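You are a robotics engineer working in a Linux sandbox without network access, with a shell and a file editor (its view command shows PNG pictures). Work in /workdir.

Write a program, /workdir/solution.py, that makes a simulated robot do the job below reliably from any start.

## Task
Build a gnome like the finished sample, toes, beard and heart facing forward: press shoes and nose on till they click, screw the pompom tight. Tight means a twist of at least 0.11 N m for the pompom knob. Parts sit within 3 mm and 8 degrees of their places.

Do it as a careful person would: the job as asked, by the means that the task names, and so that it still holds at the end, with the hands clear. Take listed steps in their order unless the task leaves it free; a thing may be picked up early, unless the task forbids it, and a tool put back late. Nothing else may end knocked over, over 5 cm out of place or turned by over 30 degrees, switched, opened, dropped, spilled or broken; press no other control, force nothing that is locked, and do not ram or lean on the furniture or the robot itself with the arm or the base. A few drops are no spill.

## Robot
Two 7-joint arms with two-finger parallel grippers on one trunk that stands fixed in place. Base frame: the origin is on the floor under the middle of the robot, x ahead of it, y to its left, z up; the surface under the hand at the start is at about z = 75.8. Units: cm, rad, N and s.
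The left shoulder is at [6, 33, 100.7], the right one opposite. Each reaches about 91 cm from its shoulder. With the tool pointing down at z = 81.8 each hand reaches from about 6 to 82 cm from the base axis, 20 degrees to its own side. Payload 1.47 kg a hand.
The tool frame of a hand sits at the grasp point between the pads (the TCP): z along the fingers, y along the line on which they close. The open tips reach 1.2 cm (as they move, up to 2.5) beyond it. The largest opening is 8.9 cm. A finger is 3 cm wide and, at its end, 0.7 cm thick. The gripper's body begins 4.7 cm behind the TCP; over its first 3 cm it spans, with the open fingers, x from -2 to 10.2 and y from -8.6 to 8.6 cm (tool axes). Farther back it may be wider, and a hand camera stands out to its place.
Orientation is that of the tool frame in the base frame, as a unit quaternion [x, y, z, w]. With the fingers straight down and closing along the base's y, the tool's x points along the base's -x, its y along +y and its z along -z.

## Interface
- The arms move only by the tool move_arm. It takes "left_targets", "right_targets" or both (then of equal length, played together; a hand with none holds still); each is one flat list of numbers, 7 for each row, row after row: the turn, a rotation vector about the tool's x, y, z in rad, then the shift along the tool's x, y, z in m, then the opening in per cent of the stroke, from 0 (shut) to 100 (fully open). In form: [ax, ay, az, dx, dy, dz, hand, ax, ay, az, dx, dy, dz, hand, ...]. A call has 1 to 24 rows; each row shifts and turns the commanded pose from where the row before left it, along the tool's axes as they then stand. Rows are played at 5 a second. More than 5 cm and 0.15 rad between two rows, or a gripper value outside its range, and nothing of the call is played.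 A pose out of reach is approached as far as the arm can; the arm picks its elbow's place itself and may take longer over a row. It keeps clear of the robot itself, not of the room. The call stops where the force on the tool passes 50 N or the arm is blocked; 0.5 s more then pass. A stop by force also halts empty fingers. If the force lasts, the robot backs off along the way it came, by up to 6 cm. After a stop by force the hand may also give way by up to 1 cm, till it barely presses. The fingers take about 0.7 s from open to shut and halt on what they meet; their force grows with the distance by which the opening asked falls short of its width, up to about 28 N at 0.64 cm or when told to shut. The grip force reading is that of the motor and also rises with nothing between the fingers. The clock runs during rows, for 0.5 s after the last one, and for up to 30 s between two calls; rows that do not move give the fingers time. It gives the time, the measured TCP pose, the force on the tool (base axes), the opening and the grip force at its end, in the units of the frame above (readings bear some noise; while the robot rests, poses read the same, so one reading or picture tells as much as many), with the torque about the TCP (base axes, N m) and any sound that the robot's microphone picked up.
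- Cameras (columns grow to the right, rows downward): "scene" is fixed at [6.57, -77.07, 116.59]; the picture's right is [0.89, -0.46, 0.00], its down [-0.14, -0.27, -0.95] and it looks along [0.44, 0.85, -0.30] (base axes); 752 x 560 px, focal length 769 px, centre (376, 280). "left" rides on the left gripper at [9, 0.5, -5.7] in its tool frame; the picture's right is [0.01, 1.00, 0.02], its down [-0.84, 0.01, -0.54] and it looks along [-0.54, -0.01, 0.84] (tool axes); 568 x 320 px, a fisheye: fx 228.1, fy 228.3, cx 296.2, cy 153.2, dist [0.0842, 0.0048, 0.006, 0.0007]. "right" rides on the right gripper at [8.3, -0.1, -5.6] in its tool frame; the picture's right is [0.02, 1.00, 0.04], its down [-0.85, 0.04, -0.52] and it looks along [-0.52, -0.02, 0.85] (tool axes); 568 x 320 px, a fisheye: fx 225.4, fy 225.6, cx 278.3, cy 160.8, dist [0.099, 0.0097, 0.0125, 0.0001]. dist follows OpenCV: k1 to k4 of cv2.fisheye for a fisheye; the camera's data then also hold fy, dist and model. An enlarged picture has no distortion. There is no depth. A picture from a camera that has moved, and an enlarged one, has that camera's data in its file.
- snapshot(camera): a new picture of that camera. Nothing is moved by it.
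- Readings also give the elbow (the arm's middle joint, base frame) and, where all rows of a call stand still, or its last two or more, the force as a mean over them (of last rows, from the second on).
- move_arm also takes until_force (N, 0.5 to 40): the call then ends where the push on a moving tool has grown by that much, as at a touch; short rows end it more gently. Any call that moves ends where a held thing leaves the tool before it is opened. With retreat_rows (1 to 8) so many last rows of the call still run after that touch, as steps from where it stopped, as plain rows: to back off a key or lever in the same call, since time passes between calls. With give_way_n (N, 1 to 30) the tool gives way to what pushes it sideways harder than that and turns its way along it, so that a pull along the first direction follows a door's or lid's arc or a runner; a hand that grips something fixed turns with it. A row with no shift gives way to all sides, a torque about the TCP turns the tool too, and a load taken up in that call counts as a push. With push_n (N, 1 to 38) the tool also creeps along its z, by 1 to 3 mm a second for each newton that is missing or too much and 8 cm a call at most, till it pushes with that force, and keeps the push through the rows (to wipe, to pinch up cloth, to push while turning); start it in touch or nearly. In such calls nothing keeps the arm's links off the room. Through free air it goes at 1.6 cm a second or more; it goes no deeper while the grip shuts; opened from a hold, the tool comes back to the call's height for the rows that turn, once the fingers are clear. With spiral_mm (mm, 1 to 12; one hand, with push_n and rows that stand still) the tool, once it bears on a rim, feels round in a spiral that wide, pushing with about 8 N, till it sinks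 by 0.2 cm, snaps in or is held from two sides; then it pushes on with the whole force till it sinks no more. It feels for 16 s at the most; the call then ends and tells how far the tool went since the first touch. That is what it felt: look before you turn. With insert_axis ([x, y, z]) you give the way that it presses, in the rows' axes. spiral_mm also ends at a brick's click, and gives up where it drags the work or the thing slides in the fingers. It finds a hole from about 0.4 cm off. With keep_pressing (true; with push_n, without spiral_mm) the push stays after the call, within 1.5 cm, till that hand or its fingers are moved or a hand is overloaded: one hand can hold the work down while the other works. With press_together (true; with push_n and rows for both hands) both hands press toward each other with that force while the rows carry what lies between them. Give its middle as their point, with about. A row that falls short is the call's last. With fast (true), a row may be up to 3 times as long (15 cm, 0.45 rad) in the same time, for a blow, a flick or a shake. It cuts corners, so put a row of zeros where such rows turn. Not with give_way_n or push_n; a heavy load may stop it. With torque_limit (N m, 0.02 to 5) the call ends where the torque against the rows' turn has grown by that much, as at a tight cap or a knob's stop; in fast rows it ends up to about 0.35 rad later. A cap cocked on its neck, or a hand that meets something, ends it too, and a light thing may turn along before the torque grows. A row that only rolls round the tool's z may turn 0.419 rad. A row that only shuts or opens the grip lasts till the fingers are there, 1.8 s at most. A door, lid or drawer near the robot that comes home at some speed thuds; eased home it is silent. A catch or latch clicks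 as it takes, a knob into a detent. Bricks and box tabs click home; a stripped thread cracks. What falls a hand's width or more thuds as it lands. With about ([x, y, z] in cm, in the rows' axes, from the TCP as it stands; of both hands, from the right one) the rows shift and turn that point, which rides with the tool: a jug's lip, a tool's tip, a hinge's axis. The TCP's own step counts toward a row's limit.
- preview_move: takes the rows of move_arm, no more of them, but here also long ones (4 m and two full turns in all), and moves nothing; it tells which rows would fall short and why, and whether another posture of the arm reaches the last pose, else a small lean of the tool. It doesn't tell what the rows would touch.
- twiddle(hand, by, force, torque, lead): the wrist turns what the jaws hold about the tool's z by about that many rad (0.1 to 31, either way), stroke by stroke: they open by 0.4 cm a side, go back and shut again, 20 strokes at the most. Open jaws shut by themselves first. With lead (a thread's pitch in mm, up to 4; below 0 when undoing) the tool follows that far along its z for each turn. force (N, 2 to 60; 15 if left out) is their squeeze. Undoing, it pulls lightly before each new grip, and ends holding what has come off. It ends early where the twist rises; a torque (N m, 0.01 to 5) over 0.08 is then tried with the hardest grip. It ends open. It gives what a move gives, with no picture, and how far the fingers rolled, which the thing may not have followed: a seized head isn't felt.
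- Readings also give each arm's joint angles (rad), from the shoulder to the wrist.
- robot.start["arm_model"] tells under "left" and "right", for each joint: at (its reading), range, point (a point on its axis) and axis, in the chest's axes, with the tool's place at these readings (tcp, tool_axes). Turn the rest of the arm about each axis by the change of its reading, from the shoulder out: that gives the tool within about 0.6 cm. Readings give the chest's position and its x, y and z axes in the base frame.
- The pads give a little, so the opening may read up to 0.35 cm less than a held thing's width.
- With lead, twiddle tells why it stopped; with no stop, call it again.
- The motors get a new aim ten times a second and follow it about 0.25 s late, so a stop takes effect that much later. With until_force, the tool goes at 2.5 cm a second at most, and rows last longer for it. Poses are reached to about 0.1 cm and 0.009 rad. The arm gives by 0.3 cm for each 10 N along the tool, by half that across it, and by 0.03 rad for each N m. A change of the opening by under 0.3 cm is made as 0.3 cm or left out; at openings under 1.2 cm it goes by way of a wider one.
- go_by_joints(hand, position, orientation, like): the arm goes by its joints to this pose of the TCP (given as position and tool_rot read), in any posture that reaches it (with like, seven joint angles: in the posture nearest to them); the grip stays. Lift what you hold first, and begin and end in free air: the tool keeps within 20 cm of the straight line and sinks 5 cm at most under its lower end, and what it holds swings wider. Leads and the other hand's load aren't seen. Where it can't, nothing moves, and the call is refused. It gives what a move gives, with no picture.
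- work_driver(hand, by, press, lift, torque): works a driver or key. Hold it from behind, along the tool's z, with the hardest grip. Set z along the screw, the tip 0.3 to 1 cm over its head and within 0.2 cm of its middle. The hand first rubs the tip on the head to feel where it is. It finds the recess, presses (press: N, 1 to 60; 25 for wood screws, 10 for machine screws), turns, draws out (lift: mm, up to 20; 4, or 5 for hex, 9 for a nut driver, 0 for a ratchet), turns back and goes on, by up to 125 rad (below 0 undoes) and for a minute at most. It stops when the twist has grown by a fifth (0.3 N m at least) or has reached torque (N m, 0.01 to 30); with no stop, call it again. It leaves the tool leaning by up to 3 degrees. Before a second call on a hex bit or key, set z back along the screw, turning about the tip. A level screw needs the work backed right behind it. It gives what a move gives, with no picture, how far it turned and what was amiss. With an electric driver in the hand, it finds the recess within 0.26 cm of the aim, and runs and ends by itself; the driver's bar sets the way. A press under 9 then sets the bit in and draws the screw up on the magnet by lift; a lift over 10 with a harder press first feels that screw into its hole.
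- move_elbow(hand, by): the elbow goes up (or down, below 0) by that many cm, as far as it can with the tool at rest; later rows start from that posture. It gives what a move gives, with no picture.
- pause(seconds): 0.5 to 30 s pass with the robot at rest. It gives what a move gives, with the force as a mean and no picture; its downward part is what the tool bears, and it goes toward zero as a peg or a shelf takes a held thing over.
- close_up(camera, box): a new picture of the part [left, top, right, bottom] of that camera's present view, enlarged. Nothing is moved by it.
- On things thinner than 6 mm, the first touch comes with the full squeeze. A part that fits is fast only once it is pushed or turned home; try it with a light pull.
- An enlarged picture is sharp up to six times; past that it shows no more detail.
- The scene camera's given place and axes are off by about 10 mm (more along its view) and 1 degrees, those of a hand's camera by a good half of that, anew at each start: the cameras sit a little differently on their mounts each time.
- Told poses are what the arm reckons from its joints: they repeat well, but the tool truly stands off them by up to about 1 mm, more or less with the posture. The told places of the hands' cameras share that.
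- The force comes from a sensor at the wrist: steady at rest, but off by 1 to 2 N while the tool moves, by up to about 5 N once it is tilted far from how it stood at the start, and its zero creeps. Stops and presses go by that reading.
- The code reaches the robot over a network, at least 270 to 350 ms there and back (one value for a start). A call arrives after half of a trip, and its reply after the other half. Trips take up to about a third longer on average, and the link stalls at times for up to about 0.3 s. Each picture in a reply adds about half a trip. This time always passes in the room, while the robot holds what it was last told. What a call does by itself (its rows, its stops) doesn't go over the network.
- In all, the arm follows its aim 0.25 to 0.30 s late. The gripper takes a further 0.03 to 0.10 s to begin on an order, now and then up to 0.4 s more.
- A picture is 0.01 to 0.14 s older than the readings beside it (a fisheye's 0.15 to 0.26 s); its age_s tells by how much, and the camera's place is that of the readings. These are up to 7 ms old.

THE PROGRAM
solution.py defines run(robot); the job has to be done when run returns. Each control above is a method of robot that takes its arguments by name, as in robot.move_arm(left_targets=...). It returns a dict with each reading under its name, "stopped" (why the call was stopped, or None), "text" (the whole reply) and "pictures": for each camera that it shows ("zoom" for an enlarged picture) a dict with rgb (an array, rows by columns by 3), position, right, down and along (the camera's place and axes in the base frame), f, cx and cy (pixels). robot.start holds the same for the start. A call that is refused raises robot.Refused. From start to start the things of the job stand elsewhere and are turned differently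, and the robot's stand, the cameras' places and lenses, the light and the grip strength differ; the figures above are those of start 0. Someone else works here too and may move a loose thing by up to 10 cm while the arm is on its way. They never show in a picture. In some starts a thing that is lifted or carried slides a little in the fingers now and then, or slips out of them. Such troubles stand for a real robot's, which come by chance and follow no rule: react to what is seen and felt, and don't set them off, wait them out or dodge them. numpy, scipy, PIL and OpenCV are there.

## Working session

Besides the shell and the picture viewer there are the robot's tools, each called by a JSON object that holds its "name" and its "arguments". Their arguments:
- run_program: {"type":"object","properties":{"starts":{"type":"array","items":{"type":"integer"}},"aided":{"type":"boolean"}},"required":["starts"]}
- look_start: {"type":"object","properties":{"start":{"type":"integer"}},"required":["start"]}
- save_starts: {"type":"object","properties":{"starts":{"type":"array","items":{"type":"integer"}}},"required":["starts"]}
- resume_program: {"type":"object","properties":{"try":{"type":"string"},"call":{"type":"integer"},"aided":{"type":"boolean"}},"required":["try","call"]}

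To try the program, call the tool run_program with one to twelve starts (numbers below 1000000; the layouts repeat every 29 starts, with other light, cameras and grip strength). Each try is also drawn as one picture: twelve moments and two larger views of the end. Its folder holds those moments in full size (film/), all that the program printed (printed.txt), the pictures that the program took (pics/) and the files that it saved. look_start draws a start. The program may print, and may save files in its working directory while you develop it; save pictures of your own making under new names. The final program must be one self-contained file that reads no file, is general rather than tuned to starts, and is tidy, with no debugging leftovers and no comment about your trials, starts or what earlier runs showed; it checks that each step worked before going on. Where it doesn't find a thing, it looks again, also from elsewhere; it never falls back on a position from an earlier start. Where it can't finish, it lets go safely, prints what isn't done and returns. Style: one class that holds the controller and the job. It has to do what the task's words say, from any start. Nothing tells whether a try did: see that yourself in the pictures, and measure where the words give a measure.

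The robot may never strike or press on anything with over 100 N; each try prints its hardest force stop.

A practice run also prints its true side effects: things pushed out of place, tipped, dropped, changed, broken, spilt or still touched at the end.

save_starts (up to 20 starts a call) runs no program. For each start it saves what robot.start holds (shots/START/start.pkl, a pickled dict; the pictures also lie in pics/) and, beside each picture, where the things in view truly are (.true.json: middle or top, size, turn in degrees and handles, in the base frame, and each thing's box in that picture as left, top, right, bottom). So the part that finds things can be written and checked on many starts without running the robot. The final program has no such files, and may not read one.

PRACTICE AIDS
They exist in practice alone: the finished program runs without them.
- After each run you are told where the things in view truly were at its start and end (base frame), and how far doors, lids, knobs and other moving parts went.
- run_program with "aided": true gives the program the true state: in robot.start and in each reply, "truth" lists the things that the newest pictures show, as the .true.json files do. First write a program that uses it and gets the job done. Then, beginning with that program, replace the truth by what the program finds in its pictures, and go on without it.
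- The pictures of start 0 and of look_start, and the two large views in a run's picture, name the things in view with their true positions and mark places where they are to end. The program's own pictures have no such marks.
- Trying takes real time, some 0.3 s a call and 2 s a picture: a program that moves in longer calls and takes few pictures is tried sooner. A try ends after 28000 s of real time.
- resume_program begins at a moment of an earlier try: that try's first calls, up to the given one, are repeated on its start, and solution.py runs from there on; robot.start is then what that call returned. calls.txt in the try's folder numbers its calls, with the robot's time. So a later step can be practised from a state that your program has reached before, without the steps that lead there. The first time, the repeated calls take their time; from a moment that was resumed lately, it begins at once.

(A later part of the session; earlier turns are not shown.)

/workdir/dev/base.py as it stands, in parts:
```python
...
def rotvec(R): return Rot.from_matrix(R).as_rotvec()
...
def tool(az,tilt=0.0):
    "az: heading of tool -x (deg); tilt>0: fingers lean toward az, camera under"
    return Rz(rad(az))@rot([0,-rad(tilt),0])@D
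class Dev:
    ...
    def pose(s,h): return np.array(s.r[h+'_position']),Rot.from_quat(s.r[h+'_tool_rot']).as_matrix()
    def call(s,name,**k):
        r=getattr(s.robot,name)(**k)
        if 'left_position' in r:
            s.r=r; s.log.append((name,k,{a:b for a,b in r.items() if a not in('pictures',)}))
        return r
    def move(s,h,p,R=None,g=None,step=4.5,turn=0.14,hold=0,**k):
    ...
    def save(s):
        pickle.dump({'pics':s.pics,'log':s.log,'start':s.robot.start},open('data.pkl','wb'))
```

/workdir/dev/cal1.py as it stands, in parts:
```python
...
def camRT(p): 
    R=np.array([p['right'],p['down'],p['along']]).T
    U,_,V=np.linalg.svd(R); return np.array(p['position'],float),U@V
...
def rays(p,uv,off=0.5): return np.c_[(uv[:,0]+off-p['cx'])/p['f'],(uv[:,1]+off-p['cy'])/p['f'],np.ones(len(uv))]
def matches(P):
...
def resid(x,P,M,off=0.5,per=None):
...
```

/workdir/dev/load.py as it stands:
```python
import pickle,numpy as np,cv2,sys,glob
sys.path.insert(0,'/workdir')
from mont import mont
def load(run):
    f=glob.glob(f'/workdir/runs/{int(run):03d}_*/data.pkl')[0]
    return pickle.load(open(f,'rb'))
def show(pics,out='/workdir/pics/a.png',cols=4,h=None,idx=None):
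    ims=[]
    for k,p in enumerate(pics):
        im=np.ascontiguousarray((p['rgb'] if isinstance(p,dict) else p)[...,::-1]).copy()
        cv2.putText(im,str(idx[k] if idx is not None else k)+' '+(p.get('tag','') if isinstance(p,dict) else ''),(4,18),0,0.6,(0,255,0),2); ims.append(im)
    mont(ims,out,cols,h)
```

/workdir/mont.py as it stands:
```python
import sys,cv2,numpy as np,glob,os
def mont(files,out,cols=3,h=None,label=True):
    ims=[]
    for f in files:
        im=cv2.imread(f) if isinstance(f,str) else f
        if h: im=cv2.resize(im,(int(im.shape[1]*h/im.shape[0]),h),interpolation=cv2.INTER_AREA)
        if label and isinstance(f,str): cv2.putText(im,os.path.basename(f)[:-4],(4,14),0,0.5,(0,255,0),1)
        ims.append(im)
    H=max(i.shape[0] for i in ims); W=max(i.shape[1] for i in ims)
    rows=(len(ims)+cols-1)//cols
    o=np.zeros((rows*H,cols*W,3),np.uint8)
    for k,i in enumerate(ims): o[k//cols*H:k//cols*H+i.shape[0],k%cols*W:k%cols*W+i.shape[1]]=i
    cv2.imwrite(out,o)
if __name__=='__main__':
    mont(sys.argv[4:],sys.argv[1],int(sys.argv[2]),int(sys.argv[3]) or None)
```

```bash
cd /workdir/dev; cat > cal2.py <<'E'
from cal1 import *
def tri(ca,ra,cb,rb):
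    d=cb-ca; k=(ra*rb).sum(1); A=ra@d; B=rb@d
    den=np.maximum(1-k*k,1e-9); s=(A-k*B)/den; t=(k*A-B)/den
    return ca+s[:,None]*ra, cb+t[:,None]*rb, s,t
def nrm(a): return a/np.linalg.norm(a,axis=1)[:,None]
def filt(P,M):
    out=[]
    for i,j,a,b in M:
        (ca,Ra),(cb,Rb)=camRT(P[i]),camRT(P[j])
        X,Y,s,t=tri(ca,nrm(rays(P[i],a)@Ra.T),cb,nrm(rays(P[j],b)@Rb.T))
        ok=(np.linalg.norm(X-Y,axis=1)<2)&(abs(X[:,2]-78)<8)&(s>10)&(t>10)&(s<80)
        if ok.sum()>=8: out.append((i,j,a[ok],b[ok]))
    return out
def solve(P,M,off=0.5,n=6):
    x=np.zeros(n)
    for sc in (0.3,0.1,0.03):
        x=least_squares(lambda x:np.concatenate(resid(x,P,M,off)),x,loss='cauchy',f_scale=sc).x
    return x
if __name__=='__main__':
    d=load(4); P=[p for p in d['pics'] if p['tag'] in('cal',)]
    M=filt(P,matches(P)); print([(i,j,len(a)) for i,j,a,b in M])
    for off in (0,0.5,1.0):
      for n in (6,7):
        x=solve(P,M,off,n)
        r=resid(x,P,M,off); a=np.concatenate(r)
        print(off,np.round(x,4),np.median(abs(a)),np.mean(abs(a)<0.1))
    x=solve(P,M); r=resid(x,P,M)
    print([(i,j,round(float(np.median(e)),3)) for (i,j,_,_),e in zip(M,r)])
    for sub in ([0,1,2,3],[0,4,5,6],[4,5,6,7,8],[1,3,5,7],[0,2,6,7]):
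        print(sub,np.round(solve(P,[m for m in M if m[0] in sub and m[1] in sub]),4))
    show(P,cols=5,h=400)
E
python3 cal2.py
```

```text
[(1, 0, 72), (2, 0, 20), (2, 1, 92), (3, 0, 17), (3, 1, 78), (4, 0, 37), (4, 1, 82), (4, 2, 130), (4, 3, 141), (5, 0, 59), (5, 1, 96), (5, 2, 96), (5, 3, 105), (5, 4, 303), (6, 0, 20), (6, 3, 8), (7, 1, 41), (7, 3, 14), (7, 6, 12), (8, 0, 278), (8, 1, 39), (8, 2, 9), (8, 3, 14), (8, 4, 22), (8, 5, 45), (8, 6, 32), (8, 7, 15)]
0 [-0.004  -0.0009 -0.0024 -0.0605 -0.0084  0.1344] 0.03304659242842107 0.8247202983484283
0 [-0.0047 -0.0002 -0.0027 -0.0944 -0.0466  0.0274 -0.0061] 0.031874447954349114 0.8183271177410761
0.5 [-0.0036 -0.0017 -0.0025 -0.0667 -0.0372  0.0729] 0.03237641645166028 0.8215237080447523
0.5 [-0.0043 -0.001  -0.0029 -0.0975 -0.0722 -0.0213 -0.0061] 0.03150610919318172 0.8161960575386255
1.0 [-0.0032 -0.0026 -0.0027 -0.0709 -0.0649  0.0197] 0.031128823831218806 0.8199254128929142
1.0 [-0.0038 -0.0019 -0.003  -0.1006 -0.0967 -0.0574 -0.0061] 0.03063257312295406 0.8140649973361748
[(1, 0, 0.005), (2, 0, 0.073), (2, 1, 0.03), (3, 0, 0.069), (3, 1, 0.027), (4, 0, 0.022), (4, 1, -0.017), (4, 2, -0.012), (4, 3, -0.0), (5, 0, 0.038), (5, 1, -0.005), (5, 2, 0.004), (5, 3, 0.007), (5, 4, -0.025), (6, 0, 0.032), (6, 3, 0.13), (7, 1, -0.006), (7, 3, -0.004), (7, 6, 0.103), (8, 0, 0.006), (8, 1, 0.038), (8, 2, 0.055), (8, 3, 0.082), (8, 4, -0.028), (8, 5, 0.025), (8, 6, -0.061), (8, 7, 0.191)]
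[0, 1, 2, 3] [-0.0074  0.0608 -0.0977 -2.8155  6.5058 -4.6558]
[0, 4, 5, 6] [-0.2014  0.3055  0.4943  0.1445 -0.1659 42.6556]
[4, 5, 6, 7, 8] [ 8.0000e-04 -4.0000e-03  3.5000e-03  5.0500e-02  9.8200e-02  1.2046e+00]
[1, 3, 5, 7] [ 0.1989 -0.2706  0.3439 -0.378   1.4683 32.9193]
[0, 2, 6, 7] [ 0.1074  0.0783  0.1313 -1.3253 -1.717  35.6273]
```

```bash
cd /workdir; cat > dev/e2.py <<'E'
def run(robot):
    s=Dev(robot)
    np.set_printoptions(suppress=True,linewidth=200)
    try:
        s.move('left',[35,45,112],tool(0))
        s.move('right',[42,-14,100],tool(20,30))
        p0,R0=s.pose('right')
        def rel(row,n=1,tag='',**k):
            r=s.call('move_arm',right_targets=(list(row)+[100])*n,**k)
            p,R=s.pose('right'); print(tag,r['t'],np.round(R0.T@(p-p0),3),np.round(rotvec(R0.T@R),3),r['right_joint angles'])
        for i in range(3): rel([0]*6,1,'zero')
        s.call('pause',seconds=2); rel([0]*6,5,'zero5')
        for i in range(5): rel([0,0,0,0.0003,0,0],1,'x+.03')
        for i in range(5): rel([0,0,0,-0.0003,0,0],1,'x-.03')
        for i in range(4): rel([0,0,0,0,0.0005,0],1,'y+.05')
        for i in range(4): rel([0,0,0,0,-0.0005,0],1,'y-.05')
        for i in range(4): rel([0,0,0,0,0,0.005],1,'z+.5')
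        for i in range(4): rel([0,0,0,0,0,-0.005],1,'z-.5')
        for i in range(3): rel([0,0,0,0.03,0,0],2,'x+6'); rel([0,0,0,-0.03,0,0],2,'x-6')
        for i in range(2): rel([0,0,0,0.003,0,0],20,'x+6 slow'); rel([0,0,0,-0.003,0,0],20,'x-6 slow')
        rel([0]*6,3,'zero')
        s.call('move_elbow',hand='right',by=-8); s.show('right'); print(s.r['text'].split('right_elbow')[1][:200])
        rel([0]*6,10,'zero')
        for i in range(2): rel([0,0,0,0.03,0,0],4,'x+12'); rel([0,0,0,-0.03,0,0],4,'x-12')
        p,R=s.pose('right')
        r=s.call('go_by_joints',hand='right',position=[45,-10,108],orientation=Rot.from_matrix(tool(-170,10)).as_quat().tolist()); s.show('right',[45,-10,108],tool(-170,10)); print(r['text'].split('right_elbow')[1][:400])
        r=s.call('go_by_joints',hand='right',position=[45,-10,108],orientation=Rot.from_matrix(tool(90,10)).as_quat().tolist(),like=[0.9,0,-0.4,1.8,0,1.3,2.3]); s.show('right',[45,-10,108],tool(90,10)); print(r['text'].split('right_elbow')[1][:400])
    finally: s.save()
E
cat dev/base.py dev/e2.py > solution.py
```

```text
(no output)
```

{"name": "run_program", "arguments": {"starts": [29]}}

```text
start 29: the program ran to its end; ended at 87 s after 52 calls; force stops 0; side effects: none; picture: runs/005_start29/film.png
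truly, at the start (base frame, cm): log slice base middle [54.8, -3.2, 86.6], turned -36.0 degrees; gnome body middle [45.9, -26.7, 79.1], turned 22.0 degrees; gnome beard middle [51.1, 24.3, 81.8], turned -86.0 degrees; gnome hat middle [40.3, -18.7, 80.2], turned 97.0 degrees; heart pick middle [41.4, 16.9, 76.4], turned -32.0 degrees; gnome shoe middle [61.8, -27.5, 76.9], turned 178.0 degrees; gnome shoe middle [31.2, 25.2, 76.9], turned -10.0 degrees; gnome nose middle [43.1, 3.6, 76.8], turned -110.0 degrees; pompom knob middle [41.3, 25.4, 77.2], turned -176.0 degrees; sample sign middle [31.3, 36.0, 77.8], turned -33.0 degrees; finished sample gnome middle [43.0, 45.6, 87.3], turned -71.0 degrees; drying stand middle [50.7, 21.9, 79.9], turned -100.0 degrees; small wooden heart middle [67.5, 3.7, 76.7], turned 62.0 degrees; hot glue stick middle [65.5, 18.5, 76.7], turned 106.0 degrees; loose rose head middle [73.6, -12.5, 78.0], turned -147.0 degrees; loose rose head middle [76.2, 2.1, 78.0], turned -47.0 degrees
truly, at the end (base frame, cm): log slice base middle [54.8, -3.2, 86.6], turned -36.0 degrees; gnome body middle [45.9, -26.7, 79.1], turned 22.0 degrees; gnome beard middle [51.1, 24.3, 81.8], turned -86.0 degrees; gnome hat middle [40.3, -18.7, 80.2], turned 97.0 degrees; heart pick middle [41.4, 16.9, 76.4], turned -32.0 degrees; gnome shoe middle [61.8, -27.5, 76.9], turned 178.0 degrees; gnome shoe middle [31.2, 25.2, 76.9], turned -10.0 degrees; gnome nose middle [43.1, 3.6, 76.8], turned -110.0 degrees; pompom knob middle [41.3, 25.4, 77.2], turned -176.0 degrees; finished sample gnome middle [43.0, 45.6, 87.3], turned -71.0 degrees; sample sign middle [31.3, 36.0, 77.8], turned -33.0 degrees; small wooden heart middle [67.5, 3.7, 76.7], turned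 62.0 degrees; loose rose head middle [73.6, -12.5, 78.0], turned -147.0 degrees; heat tool switch middle [37.3, 74.6, 81.4], slid to 0.0 (shut 0.0, open 1.3); craft heat tool middle [37.4, 71.6, 78.5], turned -88.0 degrees; drying stand middle [50.7, 21.9, 79.9], turned -100.0 degrees
truly, parts that move: heat tool switch slides from 0 (shut) to 13 (open) mm: 0 at the start, 0 to 0 on the way, 0 at the end
76, -0.574, -0.066, 2.663, -0.225, 0.55, -2.819]
x+6 43.8 [ 5.927 -0.025  0.017] [ 0.002 -0.002 -0.001] [0.576, -0.768, -0.04, 2.866, -0.244, 0.539, -2.775]
x-6 45.0 [-0.097 -0.073  0.056] [0.001 0.005 0.   ] [0.59, -0.572, -0.079, 2.66, -0.237, 0.552, -2.808]
x+6 46.4 [ 6.011 -0.108  0.038] [ 0.004 -0.001 -0.001] [0.567, -0.771, -0.033, 2.869, -0.234, 0.539, -2.786]
x-6 47.6 [-0.082 -0.107  0.036] [ 0.001  0.005 -0.002] [0.579, -0.574, -0.07, 2.662, -0.229, 0.55, -2.815]
x+6 slow 52.5 [ 5.975 -0.043  0.024] [ 0.002  0.003 -0.   ] [0.579, -0.768, -0.044, 2.864, -0.246, 0.545, -2.773]
x-6 slow 57.4 [-0.056 -0.017 -0.003] [ 0.002  0.003 -0.   ] [0.592, -0.578, -0.08, 2.663, -0.243, 0.552, -2.803]
x+6 slow 62.2 [ 5.972 -0.067 -0.021] [ 0.002  0.003 -0.   ] [0.572, -0.77, -0.037, 2.866, -0.236, 0.545, -2.782]
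x-6 slow 67.1 [-0.016 -0.077  0.044] [ 0.002  0.003 -0.   ] [0.581, -0.578, -0.072, 2.667, -0.234, 0.548, -2.812]
zero 68.6 [-0.005 -0.083  0.037] [ 0.002  0.003 -0.   ] [0.581, -0.578, -0.072, 2.667, -0.234, 0.548, -2.812]
70.6 right [ 42.02 -13.97 100.01]  q [1.592, -0.967, -0.876, 2.573, -1.129, 1.042, -2.178] F [0.0, -0.9, -0.6] T [0.14, -0.04, 0.07] w 8.88 0.2  
: [10.49, -55.1, 120.11]
chest position: [0.02, 0.0, 100.71]
chest axes: [[1.0, 0.0001, -0.0001], [-0.0001, 1.0, 0.0], [0.0001, 0.0, 1.0]]
zero 73.4 [-0.042 -0.071  0.024] [ 0.002  0.003 -0.   ] [1.59, -0.963, -0.874, 2.573, -1.127, 1.038, -2.18]
x+12 75.1 [11.987 -0.071  0.038] [ 0.002 -0.002 -0.001] [1.344, -1.285, -0.717, 2.969, -1.138, 1.108, -2.122]
x-12 76.9 [-0.065 -0.015  0.026] [0.001 0.005 0.   ] [1.588, -0.955, -0.874, 2.569, -1.121, 1.033, -2.182]
x+12 78.6 [11.983 -0.103  0.028] [ 0.002 -0.002 -0.001] [1.342, -1.285, -0.717, 2.969, -1.138, 1.107, -2.124]
x-12 80.2 [-0.104 -0.056  0.013] [ 0.001  0.005 -0.002] [1.59, -0.958, -0.874, 2.567, -1.121, 1.038, -2.183]
84.1 right [ 44.99  -9.99 108.01] err [-0.01  0.01  0.01] [ 0.002  0.003 -0.002] q [0.733, 0.061, -0.239, 1.621, 0.066, 1.628, 0.318] F [-0.4, 0.4, 0.1] T [-0.06, -0.05, 0.01] w 8.88 0.1  
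: [11.9, -29.29, 129.59]
chest position: [0.01, 0.0, 100.71]
chest axes: [[1.0, 0.0, 0.0], [0.0, 1.0, 0.0], [0.0, 0.0, 1.0]]
87.2 right [ 44.97  -9.98 107.98] err [-0.03  0.02 -0.02] [ 0.    -0.005  0.004] q [1.019, -0.182, -0.51, 1.913, 0.063, 1.304, 2.066] F [-0.7, -0.1, -0.6] T [0.04, -0.08, -0.02] w 8.88 0.1  
: [7.79, -34.98, 130.31]
chest position: [0.01, 0.0, 100.71]
chest axes: [[1.0, 0.0, 0.0], [0.0, 1.0, 0.0], [0.0, 0.0, 1.0]]
```

```bash
cd /workdir; cat runs/005*/printed.txt | cut -c1-260
```

```text
1.6 left [ 34.96  45.   112.05] err [-0.04  0.    0.05] [-0.004  0.002  0.   ] q [0.929, -0.918, -0.717, 2.046, -0.567, 1.827, -2.862] F [0.2, -0.8, 0.5] T [0.08, 0.03, 0.01] w 8.88 0.0  
3.6 right [ 41.93 -13.92 100.02] err [-0.07  0.08  0.02] [ 0.001 -0.002  0.   ] q [0.494, -0.578, 0.017, 2.67, -0.138, 0.538, -2.88] F [0.7, -0.5, 0.0] T [0.07, 0.09, 0.04] w 8.88 0.0  
zero 4.7 [-0.02  -0.013 -0.023] [ 0.002  0.003 -0.   ] [0.494, -0.578, 0.019, 2.669, -0.14, 0.541, -2.878]
zero 5.8 [-0.015 -0.013 -0.014] [ 0.002  0.003 -0.   ] [0.494, -0.578, 0.019, 2.669, -0.14, 0.541, -2.878]
zero 6.9 [-0.015 -0.013 -0.014] [ 0.002  0.003 -0.   ] [0.494, -0.578, 0.019, 2.669, -0.14, 0.541, -2.878]
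zero5 11.6 [-0.015 -0.013 -0.014] [ 0.002  0.003 -0.   ] [0.494, -0.578, 0.019, 2.669, -0.14, 0.541, -2.878]
x+.03 12.8 [-0.015 -0.013 -0.014] [ 0.002  0.003 -0.   ] [0.494, -0.578, 0.019, 2.669, -0.14, 0.541, -2.878]
x+.03 13.8 [-0.015 -0.013 -0.014] [ 0.002  0.003 -0.   ] [0.494, -0.578, 0.019, 2.669, -0.14, 0.541, -2.878]
x+.03 14.9 [ 0.074 -0.109  0.027] [ 0.002  0.003 -0.   ] [0.492, -0.579, 0.017, 2.672, -0.14, 0.538, -2.88]
x+.03 16.0 [ 0.084 -0.097  0.032] [ 0.002  0.003 -0.   ] [0.492, -0.579, 0.017, 2.672, -0.14, 0.538, -2.88]
x+.03 17.1 [ 0.084 -0.097  0.032] [ 0.002  0.003 -0.   ] [0.492, -0.579, 0.017, 2.672, -0.14, 0.538, -2.88]
x-.03 18.1 [ 0.084 -0.097  0.032] [ 0.002  0.003 -0.   ] [0.492, -0.579, 0.017, 2.672, -0.14, 0.538, -2.88]
x-.03 19.2 [ 0.084 -0.097  0.032] [ 0.002  0.003 -0.   ] [0.492, -0.579, 0.017, 2.672, -0.14, 0.538, -2.88]
x-.03 20.3 [ 0.079 -0.097  0.024] [ 0.002  0.003 -0.   ] [0.492, -0.579, 0.017, 2.672, -0.14, 0.538, -2.88]
x-.03 21.3 [-0.048 -0.027  0.004] [ 0.002  0.003 -0.   ] [0.494, -0.578, 0.019, 2.669, -0.14, 0.541, -2.878]
x-.03 22.4 [-0.05  -0.036 -0.006] [ 0.002  0.003 -0.   ] [0.494, -0.578, 0.019, 2.669, -0.14, 0.541, -2.878]
y+.05 23.5 [-0.045 -0.036  0.003] [ 0.002  0.003 -0.   ] [0.494, -0.578, 0.019, 2.669, -0.14, 0.541, -2.878]
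y+.05 24.6 [-0.045  0.068  0.014] [ 0.002  0.003 -0.   ] [0.494, -0.574, 0.021, 2.667, -0.14, 0.539, -2.876]
y+.05 25.7 [-0.06   0.055  0.   ] [ 0.002  0.003 -0.   ] [0.494, -0.574, 0.021, 2.667, -0.14, 0.539, -2.876]
y+.05 26.8 [-0.005  0.13  -0.02 ] [ 0.002  0.003 -0.   ] [0.494, -0.578, 0.023, 2.669, -0.14, 0.541, -2.875]
y-.05 27.9 [-0.008  0.126 -0.007] [ 0.002  0.003 -0.   ] [0.494, -0.578, 0.023, 2.669, -0.14, 0.541, -2.875]
y-.05 29.0 [-0.085  0.045  0.014] [ 0.002  0.003 -0.   ] [0.494, -0.574, 0.019, 2.667, -0.14, 0.539, -2.876]
y-.05 30.1 [-0.043 -0.029 -0.033] [ 0.002  0.003 -0.   ] [0.494, -0.578, 0.017, 2.669, -0.14, 0.541, -2.878]
y-.05 31.2 [-0.028 -0.016 -0.018] [ 0.002  0.003 -0.   ] [0.494, -0.578, 0.017, 2.669, -0.141, 0.541, -2.878]
z+.5 32.2 [-0.048 -0.094  0.489] [ 0.002  0.003 -0.   ] [0.492, -0.56, 0.016, 2.67, -0.143, 0.524, -2.878]
z+.5 33.3 [-0.108 -0.032  0.985] [ 0.002  0.003 -0.   ] [0.49, -0.543, 0.017, 2.67, -0.147, 0.504, -2.875]
z+.5 34.4 [-0.066 -0.111  1.491] [ 0.002  0.003 -0.   ] [0.487, -0.529, 0.016, 2.674, -0.15, 0.487, -2.873]
z+.5 35.5 [ 0.032 -0.082  2.024] [ 0.002  0.003 -0.   ] [0.485, -0.511, 0.017, 2.677, -0.155, 0.466, -2.869]
z-.5 36.6 [-0.011 -0.088  1.518] [ 0.002  0.003 -0.   ] [0.489, -0.529, 0.014, 2.674, -0.152, 0.485, -2.873]
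z-.5 37.6 [-0.017 -0.037  0.99 ] [ 0.002  0.003 -0.   ] [0.492, -0.545, 0.014, 2.672, -0.15, 0.503, -2.873]
z-.5 38.7 [-0.051 -0.063  0.548] [ 0.002  0.003 -0.   ] [0.496, -0.559, 0.012, 2.67, -0.148, 0.522, -2.875]
z-.5 39.9 [-0.048 -0.005  0.062] [ 0.002  0.003 -0.   ] [0.499, -0.574, 0.014, 2.667, -0.147, 0.539, -2.875]
x+6 41.2 [ 5.949 -0.037  0.004] [ 0.002 -0.002 -0.001] [0.565, -0.77, -0.031, 2.868, -0.23, 0.539, -2.786]
x-6 42.5 [-0.054 -0.103  0.066] [ 0.001  0.005 -0.002] [0.576, -0.574, -0.066, 2.663, -0.225, 0.55, -2.819]
x+6 43.8 [ 5.927 -0.025  0.017] [ 0.002 -0.002 -0.001] [0.576, -0.768, -0.04, 2.866, -0.244, 0.539, -2.775]
x-6 45.0 [-0.097 -0.073  0.056] [0.001 0.005 0.   ] [0.59, -0.572, -0.079, 2.66, -0.237, 0.552, -2.808]
x+6 46.4 [ 6.011 -0.108  0.038] [ 0.004 -0.001 -0.001] [0.567, -0.771, -0.033, 2.869, -0.234, 0.539, -2.786]
x-6 47.6 [-0.082 -0.107  0.036] [ 0.001  0.005 -0.002] [0.579, -0.574, -0.07, 2.662, -0.229, 0.55, -2.815]
x+6 slow 52.5 [ 5.975 -0.043  0.024] [ 0.002  0.003 -0.   ] [0.579, -0.768, -0.044, 2.864, -0.246, 0.545, -2.773]
x-6 slow 57.4 [-0.056 -0.017 -0.003] [ 0.002  0.003 -0.   ] [0.592, -0.578, -0.08, 2.663, -0.243, 0.552, -2.803]
x+6 slow 62.2 [ 5.972 -0.067 -0.021] [ 0.002  0.003 -0.   ] [0.572, -0.77, -0.037, 2.866, -0.236, 0.545, -2.782]
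x-6 slow 67.1 [-0.016 -0.077  0.044] [ 0.002  0.003 -0.   ] [0.581, -0.578, -0.072, 2.667, -0.234, 0.548, -2.812]
zero 68.6 [-0.005 -0.083  0.037] [ 0.002  0.003 -0.   ] [0.581, -0.578, -0.072, 2.667, -0.234, 0.548, -2.812]
70.6 right [ 42.02 -13.97 100.01]  q [1.592, -0.967, -0.876, 2.573, -1.129, 1.042, -2.178] F [0.0, -0.9, -0.6] T [0.14, -0.04, 0.07] w 8.88 0.2  
: [10.49, -55.1, 120.11]
chest position: [0.02, 0.0, 100.71]
chest axes: [[1.0, 0.0001, -0.0001], [-0.0001, 1.0, 0.0], [0.0001, 0.0, 1.0]]
zero 73.4 [-0.042 -0.071  0.024] [ 0.002  0.003 -0.   ] [1.59, -0.963, -0.874, 2.573, -1.127, 1.038, -2.18]
x+12 75.1 [11.987 -0.071  0.038] [ 0.002 -0.002 -0.001] [1.344, -1.285, -0.717, 2.969, -1.138, 1.108, -2.122]
x-12 76.9 [-0.065 -0.015  0.026] [0.001 0.005 0.   ] [1.588, -0.955, -0.874, 2.569, -1.121, 1.033, -2.182]
x+12 78.6 [11.983 -0.103  0.028] [ 0.002 -0.002 -0.001] [1.342, -1.285, -0.717, 2.969, -1.138, 1.107, -2.124]
x-12 80.2 [-0.104 -0.056  0.013] [ 0.001  0.005 -0.002] [1.59, -0.958, -0.874, 2.567, -1.121, 1.038, -2.183]
84.1 right [ 44.99  -9.99 108.01] err [-0.01  0.01  0.01] [ 0.002  0.003 -0.002] q [0.733, 0.061, -0.239, 1.621, 0.066, 1.628, 0.318] F [-0.4, 0.4, 0.1] T [-0.06, -0.05, 0.01] w 8.88 0.1  
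: [11.9, -29.29, 129.59]
chest position: [0.01, 0.0, 100.71]
chest axes: [[1.0, 0.0, 0.0], [0.0, 1.0, 0.0], [0.0, 0.0, 1.0]]
87.2 right [ 44.97  -9.98 107.98] err [-0.03  0.02 -0.02] [ 0.    -0.005  0.004] q [1.019, -0.182, -0.51, 1.913, 0.063, 1.304, 2.066] F [-0.7, -0.1, -0.6] T [0.04, -0.08, -0.02] w 8.88 0.1  
: [7.79, -34.98, 130.31]
chest position: [0.01, 0.0, 100.71]
chest axes: [[1.0, 0.0, 0.0], [0.0, 1.0, 0.0], [0.0, 0.0, 1.0]]
```

```bash
cd /workdir/dev; cat > cal3.py <<'E'
from cal2 import *
np.set_printoptions(suppress=True,linewidth=200,precision=4)
def res2(C,P,M,fs=0,off=0.5):
    out=[]
    for i,j,a,b in M:
        ra=rays(P[i],a,off); rb=rays(P[j],b,off); ra[:,:2]*=1+fs; rb[:,:2]*=1+fs
        ra=nrm(ra@C[i][1].T); rb=nrm(rb@C[j][1].T); t=C[i][0]-C[j][0]; t=t/np.linalg.norm(t)
        na=np.cross(t,ra); nb=np.cross(t,rb)
        out.append((na*rb).sum(1)/np.sqrt((na**2).sum(1)+(nb**2).sum(1))*500)
    return out
def cams(P,x,dev=None):
    C=[]
    for k,p in enumerate(P):
        c,R=camRT(p); c,R=c+R@x[3:6],R@Rot.from_rotvec(x[:3]).as_matrix()
        if dev is not None: c=c+dev[k,3:]; R=Rot.from_rotvec(dev[k,:3]).as_matrix()@R
        C.append((c,R))
    return C
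def fit(P,M,sr,st,freef=False):
    n=len(P)
    def f(y):
        dev=y[7:].reshape(n,6)*np.r_[[sr]*3,[st]*3]
        r=np.concatenate(res2(cams(P,y[:6],dev),P,M,y[6]*freef))/0.3
        r=np.sign(r)*np.sqrt(c*c*np.log1p((r/c)**2))
        return np.r_[r,y[7:],y[:3]/0.01,y[3:6]/0.5,y[6]/0.02]
    y=np.zeros(7+6*n)
    for c in (10,2): y=least_squares(f,y,x_scale='jac').x
    dev=y[7:].reshape(n,6)*np.r_[[sr]*3,[st]*3]
    r=np.concatenate(res2(cams(P,y[:6],dev),P,M,y[6]*freef))
    return y[:7],dev,np.median(abs(r))
if __name__=='__main__':
    d=load(4); P=[p for p in d['pics'] if p['tag'] in('cal',)]
    M=filt(P,matches(P))
    for sr,st,ff in ((1e-6,1e-5,0),(1e-6,0.05,0),(0.001,1e-5,0),(0.001,0.05,0),(0.001,0.05,1)):
        x,dev,m=fit(P,M,sr,st,ff); print(sr,st,x,m)
        if sr>1e-4 or st>1e-3: print(dev)
E
python3 cal3.py
```

```text
1e-06 1e-05 [-0.0032 -0.0014 -0.002  -0.0911 -0.0235  0.0866  0.    ] 0.23858137197710744
1e-06 0.05 [-0.001  -0.006   0.0076  0.0523  0.1098  0.747  -0.    ] 0.13040148358774417
[[-0.      0.      0.     -0.0634 -0.0273  0.0546]
 [ 0.      0.     -0.      0.0283 -0.0121 -0.0264]
 [ 0.     -0.     -0.     -0.0013  0.0021 -0.0457]
 [-0.     -0.      0.     -0.0092  0.017  -0.0455]
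 [-0.      0.     -0.      0.0138 -0.0407  0.0297]
 [ 0.      0.      0.     -0.0104  0.0414 -0.0047]
 [ 0.     -0.     -0.      0.0206  0.0145  0.0479]
 [ 0.     -0.     -0.     -0.0303 -0.0047 -0.0262]
 [ 0.     -0.     -0.      0.0518  0.0098  0.0163]]
0.001 1e-05 [-0.0004 -0.0065  0.0094  0.0582  0.1551  1.2087 -0.    ] 0.1199406453985443
[[-0.0009 -0.      0.0008 -0.     -0.      0.    ]
 [-0.0001 -0.0003 -0.0001  0.     -0.     -0.    ]
 [ 0.0007  0.     -0.0003 -0.     -0.     -0.    ]
 [ 0.0011  0.0003  0.0002 -0.      0.     -0.    ]
 [-0.0006 -0.0006 -0.0005  0.      0.      0.    ]
 [ 0.0011  0.0005  0.0007  0.      0.     -0.    ]
 [ 0.0005 -0.001  -0.0002  0.      0.     -0.    ]
 [ 0.0006 -0.0001 -0.0011 -0.      0.     -0.    ]
 [ 0.0003 -0.0013  0.0001  0.     -0.      0.    ]]
0.001 0.05 [-0.0014 -0.0063  0.0091  0.0566  0.0893  0.8011 -0.    ] 0.11501295784657216
[[-0.0002  0.0001  0.001  -0.0519 -0.0413  0.0478]
 [ 0.0002  0.0011 -0.0001  0.0648 -0.0155  0.0025]
 [ 0.0006 -0.001  -0.0002 -0.0368 -0.0217 -0.0413]
 [ 0.0003 -0.0001  0.0003 -0.0181 -0.0022 -0.0456]
 [-0.0013  0.0005 -0.0005  0.0382  0.0202  0.0307]
 [ 0.0006  0.0002  0.0006  0.0006  0.0115 -0.0016]
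 [-0.0001 -0.001  -0.0002 -0.      0.0327  0.0164]
 [ 0.0005 -0.0003 -0.0009 -0.0317  0.0092 -0.016 ]
 [ 0.0001 -0.0003  0.      0.0349  0.0072  0.0073]]
0.001 0.05 [-0.0026 -0.0063  0.0093  0.0698  0.0429  0.7967 -0.0072] 0.11546831944812067
[[-0.0003  0.      0.0013 -0.055  -0.041   0.0644]
 [-0.0001  0.001  -0.      0.0683 -0.0065  0.0041]
 [ 0.0006 -0.0011 -0.0002 -0.043  -0.0234 -0.0577]
 [ 0.0002 -0.      0.0002 -0.0213  0.0011 -0.0624]
 [-0.0007  0.0007 -0.0012  0.0407  0.0227  0.032 ]
 [ 0.0012  0.0006  0.0001  0.0088  0.0084 -0.0037]
 [-0.     -0.0012 -0.     -0.0007  0.0268  0.0206]
 [ 0.0002 -0.0004 -0.0005 -0.0279 -0.     -0.0186]
 [-0.0001 -0.0007  0.0003  0.03    0.0119  0.0213]]
```

View /workdir/pics/a.png

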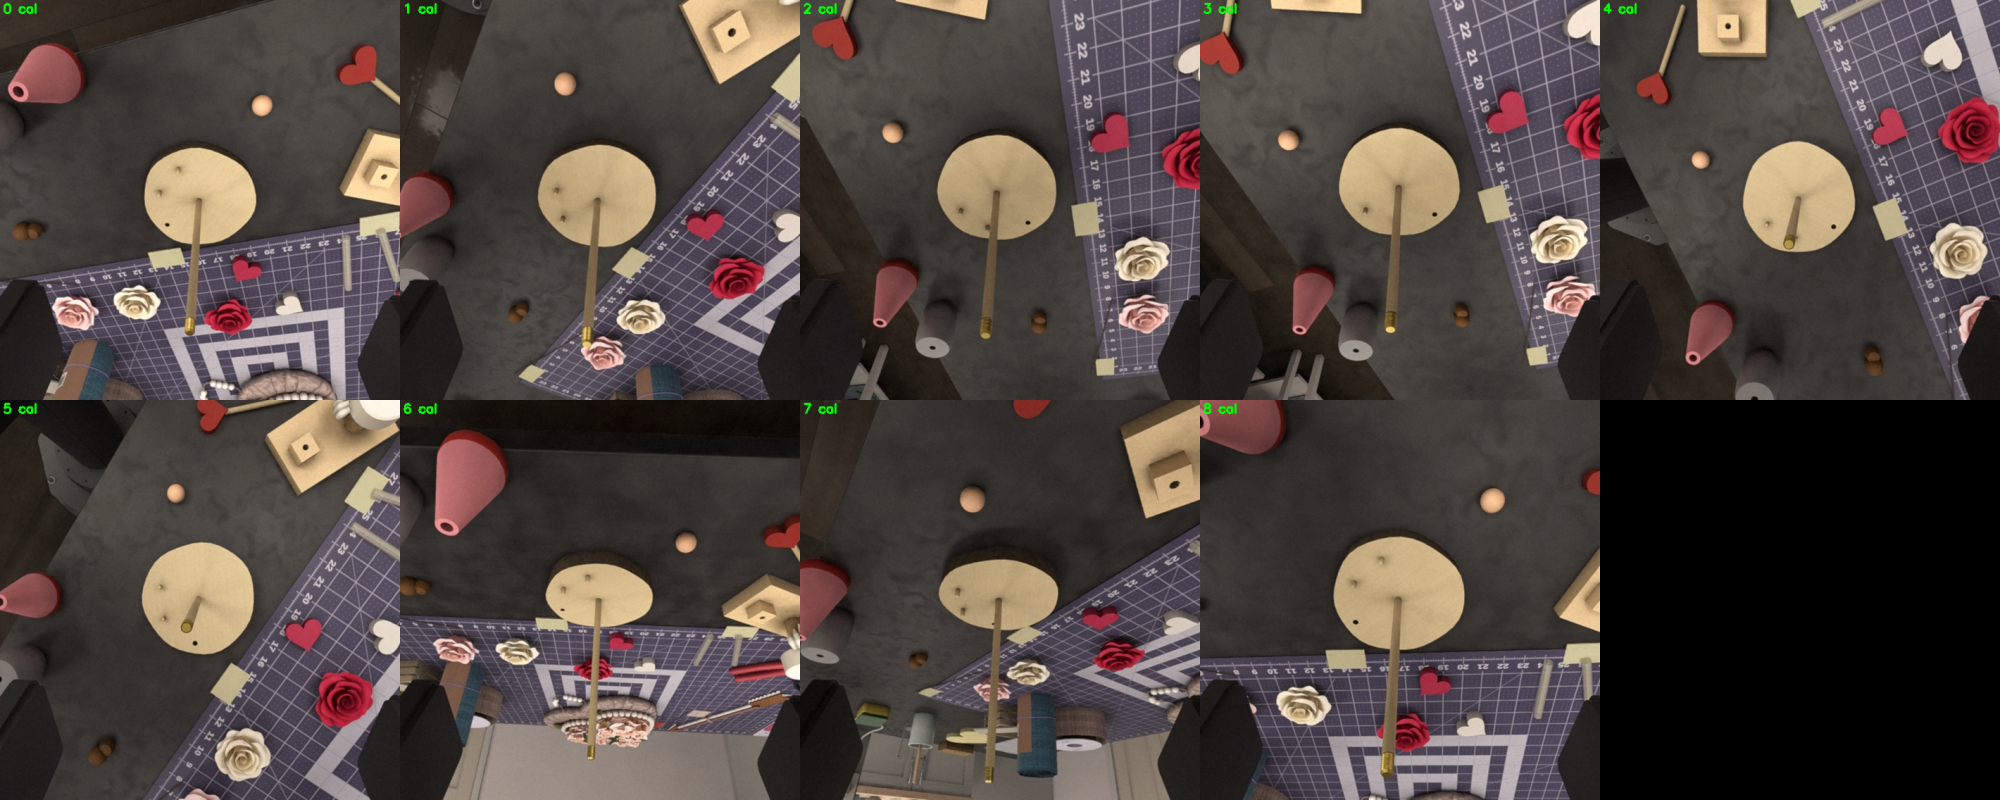

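```bash
cd /workdir/dev; cat >> load.py <<'E'
def camRT(p):
    R=np.array([p['right'],p['down'],p['along']]).T
    U,_,V=np.linalg.svd(R); return np.array(p['position'],float),U@V
def proj(p,X):
    c,R=p.get('cal') or camRT(p); v=(np.asarray(X)-c)@R
    return v[...,:2]/v[...,2:]*p['f']+[p['cx']-0.5,p['cy']-0.5]
def rect(p,o,a,b,ra,rb,ppc=30,grid=1.0,gain=1.0):
    "image of plane o+u a+v b; u to the right, v up"
    u=np.arange(ra[0],ra[1],1/ppc); v=np.arange(rb[1],rb[0],-1/ppc)
    X=np.array(o)+u[None,:,None]*np.array(a)+v[:,None,None]*np.array(b)
    uv=proj(p,X).astype(np.float32)
    im=cv2.remap(p['rgb'],uv[...,0],uv[...,1],cv2.INTER_CUBIC)
    im=(255*(im/255.)**(1/gain)).astype(np.uint8)
    if grid:
        ov=im.copy()
        for k in np.arange(np.ceil(ra[0]/grid),ra[1]/grid):
            x=int(round((k*grid-ra[0])*ppc)); cv2.line(ov,(x,0),(x,len(v)),(0,255,255) if k else (255,0,0),1)
        for k in np.arange(np.ceil(rb[0]/grid),rb[1]/grid):
            y=int(round((rb[1]-k*grid)*ppc)); cv2.line(ov,(0,y),(len(u),y),(0,255,255) if k else (255,0,0),1)
        im=cv2.addWeighted(im,0.7,ov,0.3,0)
        st=max(1,int(np.ceil(34/(ppc*grid))))
        for k in np.arange(np.ceil(ra[0]/grid),ra[1]/grid):
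            if k%st==0: cv2.putText(im,'%g'%round(k*grid,2),(int((k*grid-ra[0])*ppc)-6,len(v)-4),0,0.4,(255,255,0),1)
        for k in np.arange(np.ceil(rb[0]/grid),rb[1]/grid):
            if k%st==0: cv2.putText(im,'%g'%round(k*grid,2),(0,int((rb[1]-k*grid)*ppc)+4),0,0.4,(255,255,0),1)
    return im
E
python3 -c "
from load import *
from scipy.spatial.transform import Rotation as Rot
d=load(4); P=d['pics']
ims=[]
for k,ax in((28,0),(30,1)):
    p=P[k]; t,R=p['tool']['right']
    ims.append(rect(p,t,R[:,ax],R[:,2],(-13,13),(-30,4),26,gain=1.5))
p=P[36]; t,R=p['tool']['right']; ims.append(rect(p,t,R[:,0],R[:,2],(-13,13),(-30,4),26,gain=1.5))
show(ims,cols=3)
ims=[]
for k in (31,32,33,34):
    p=P[k]; t,R=p['tool']['right']; print(p['width'])
    ims.append(rect(p,t,R[:,1],R[:,2],(-6.5,6.5),(-7,3),42,gain=1.8))
show(ims,'/workdir/pics/b.png',cols=4)
"
```

```text
{'left': 8.88, 'right': 8.88}
{'left': 8.88, 'right': 5.28}
{'left': 8.88, 'right': 2.67}
{'left': 8.88, 'right': 0.0}
```

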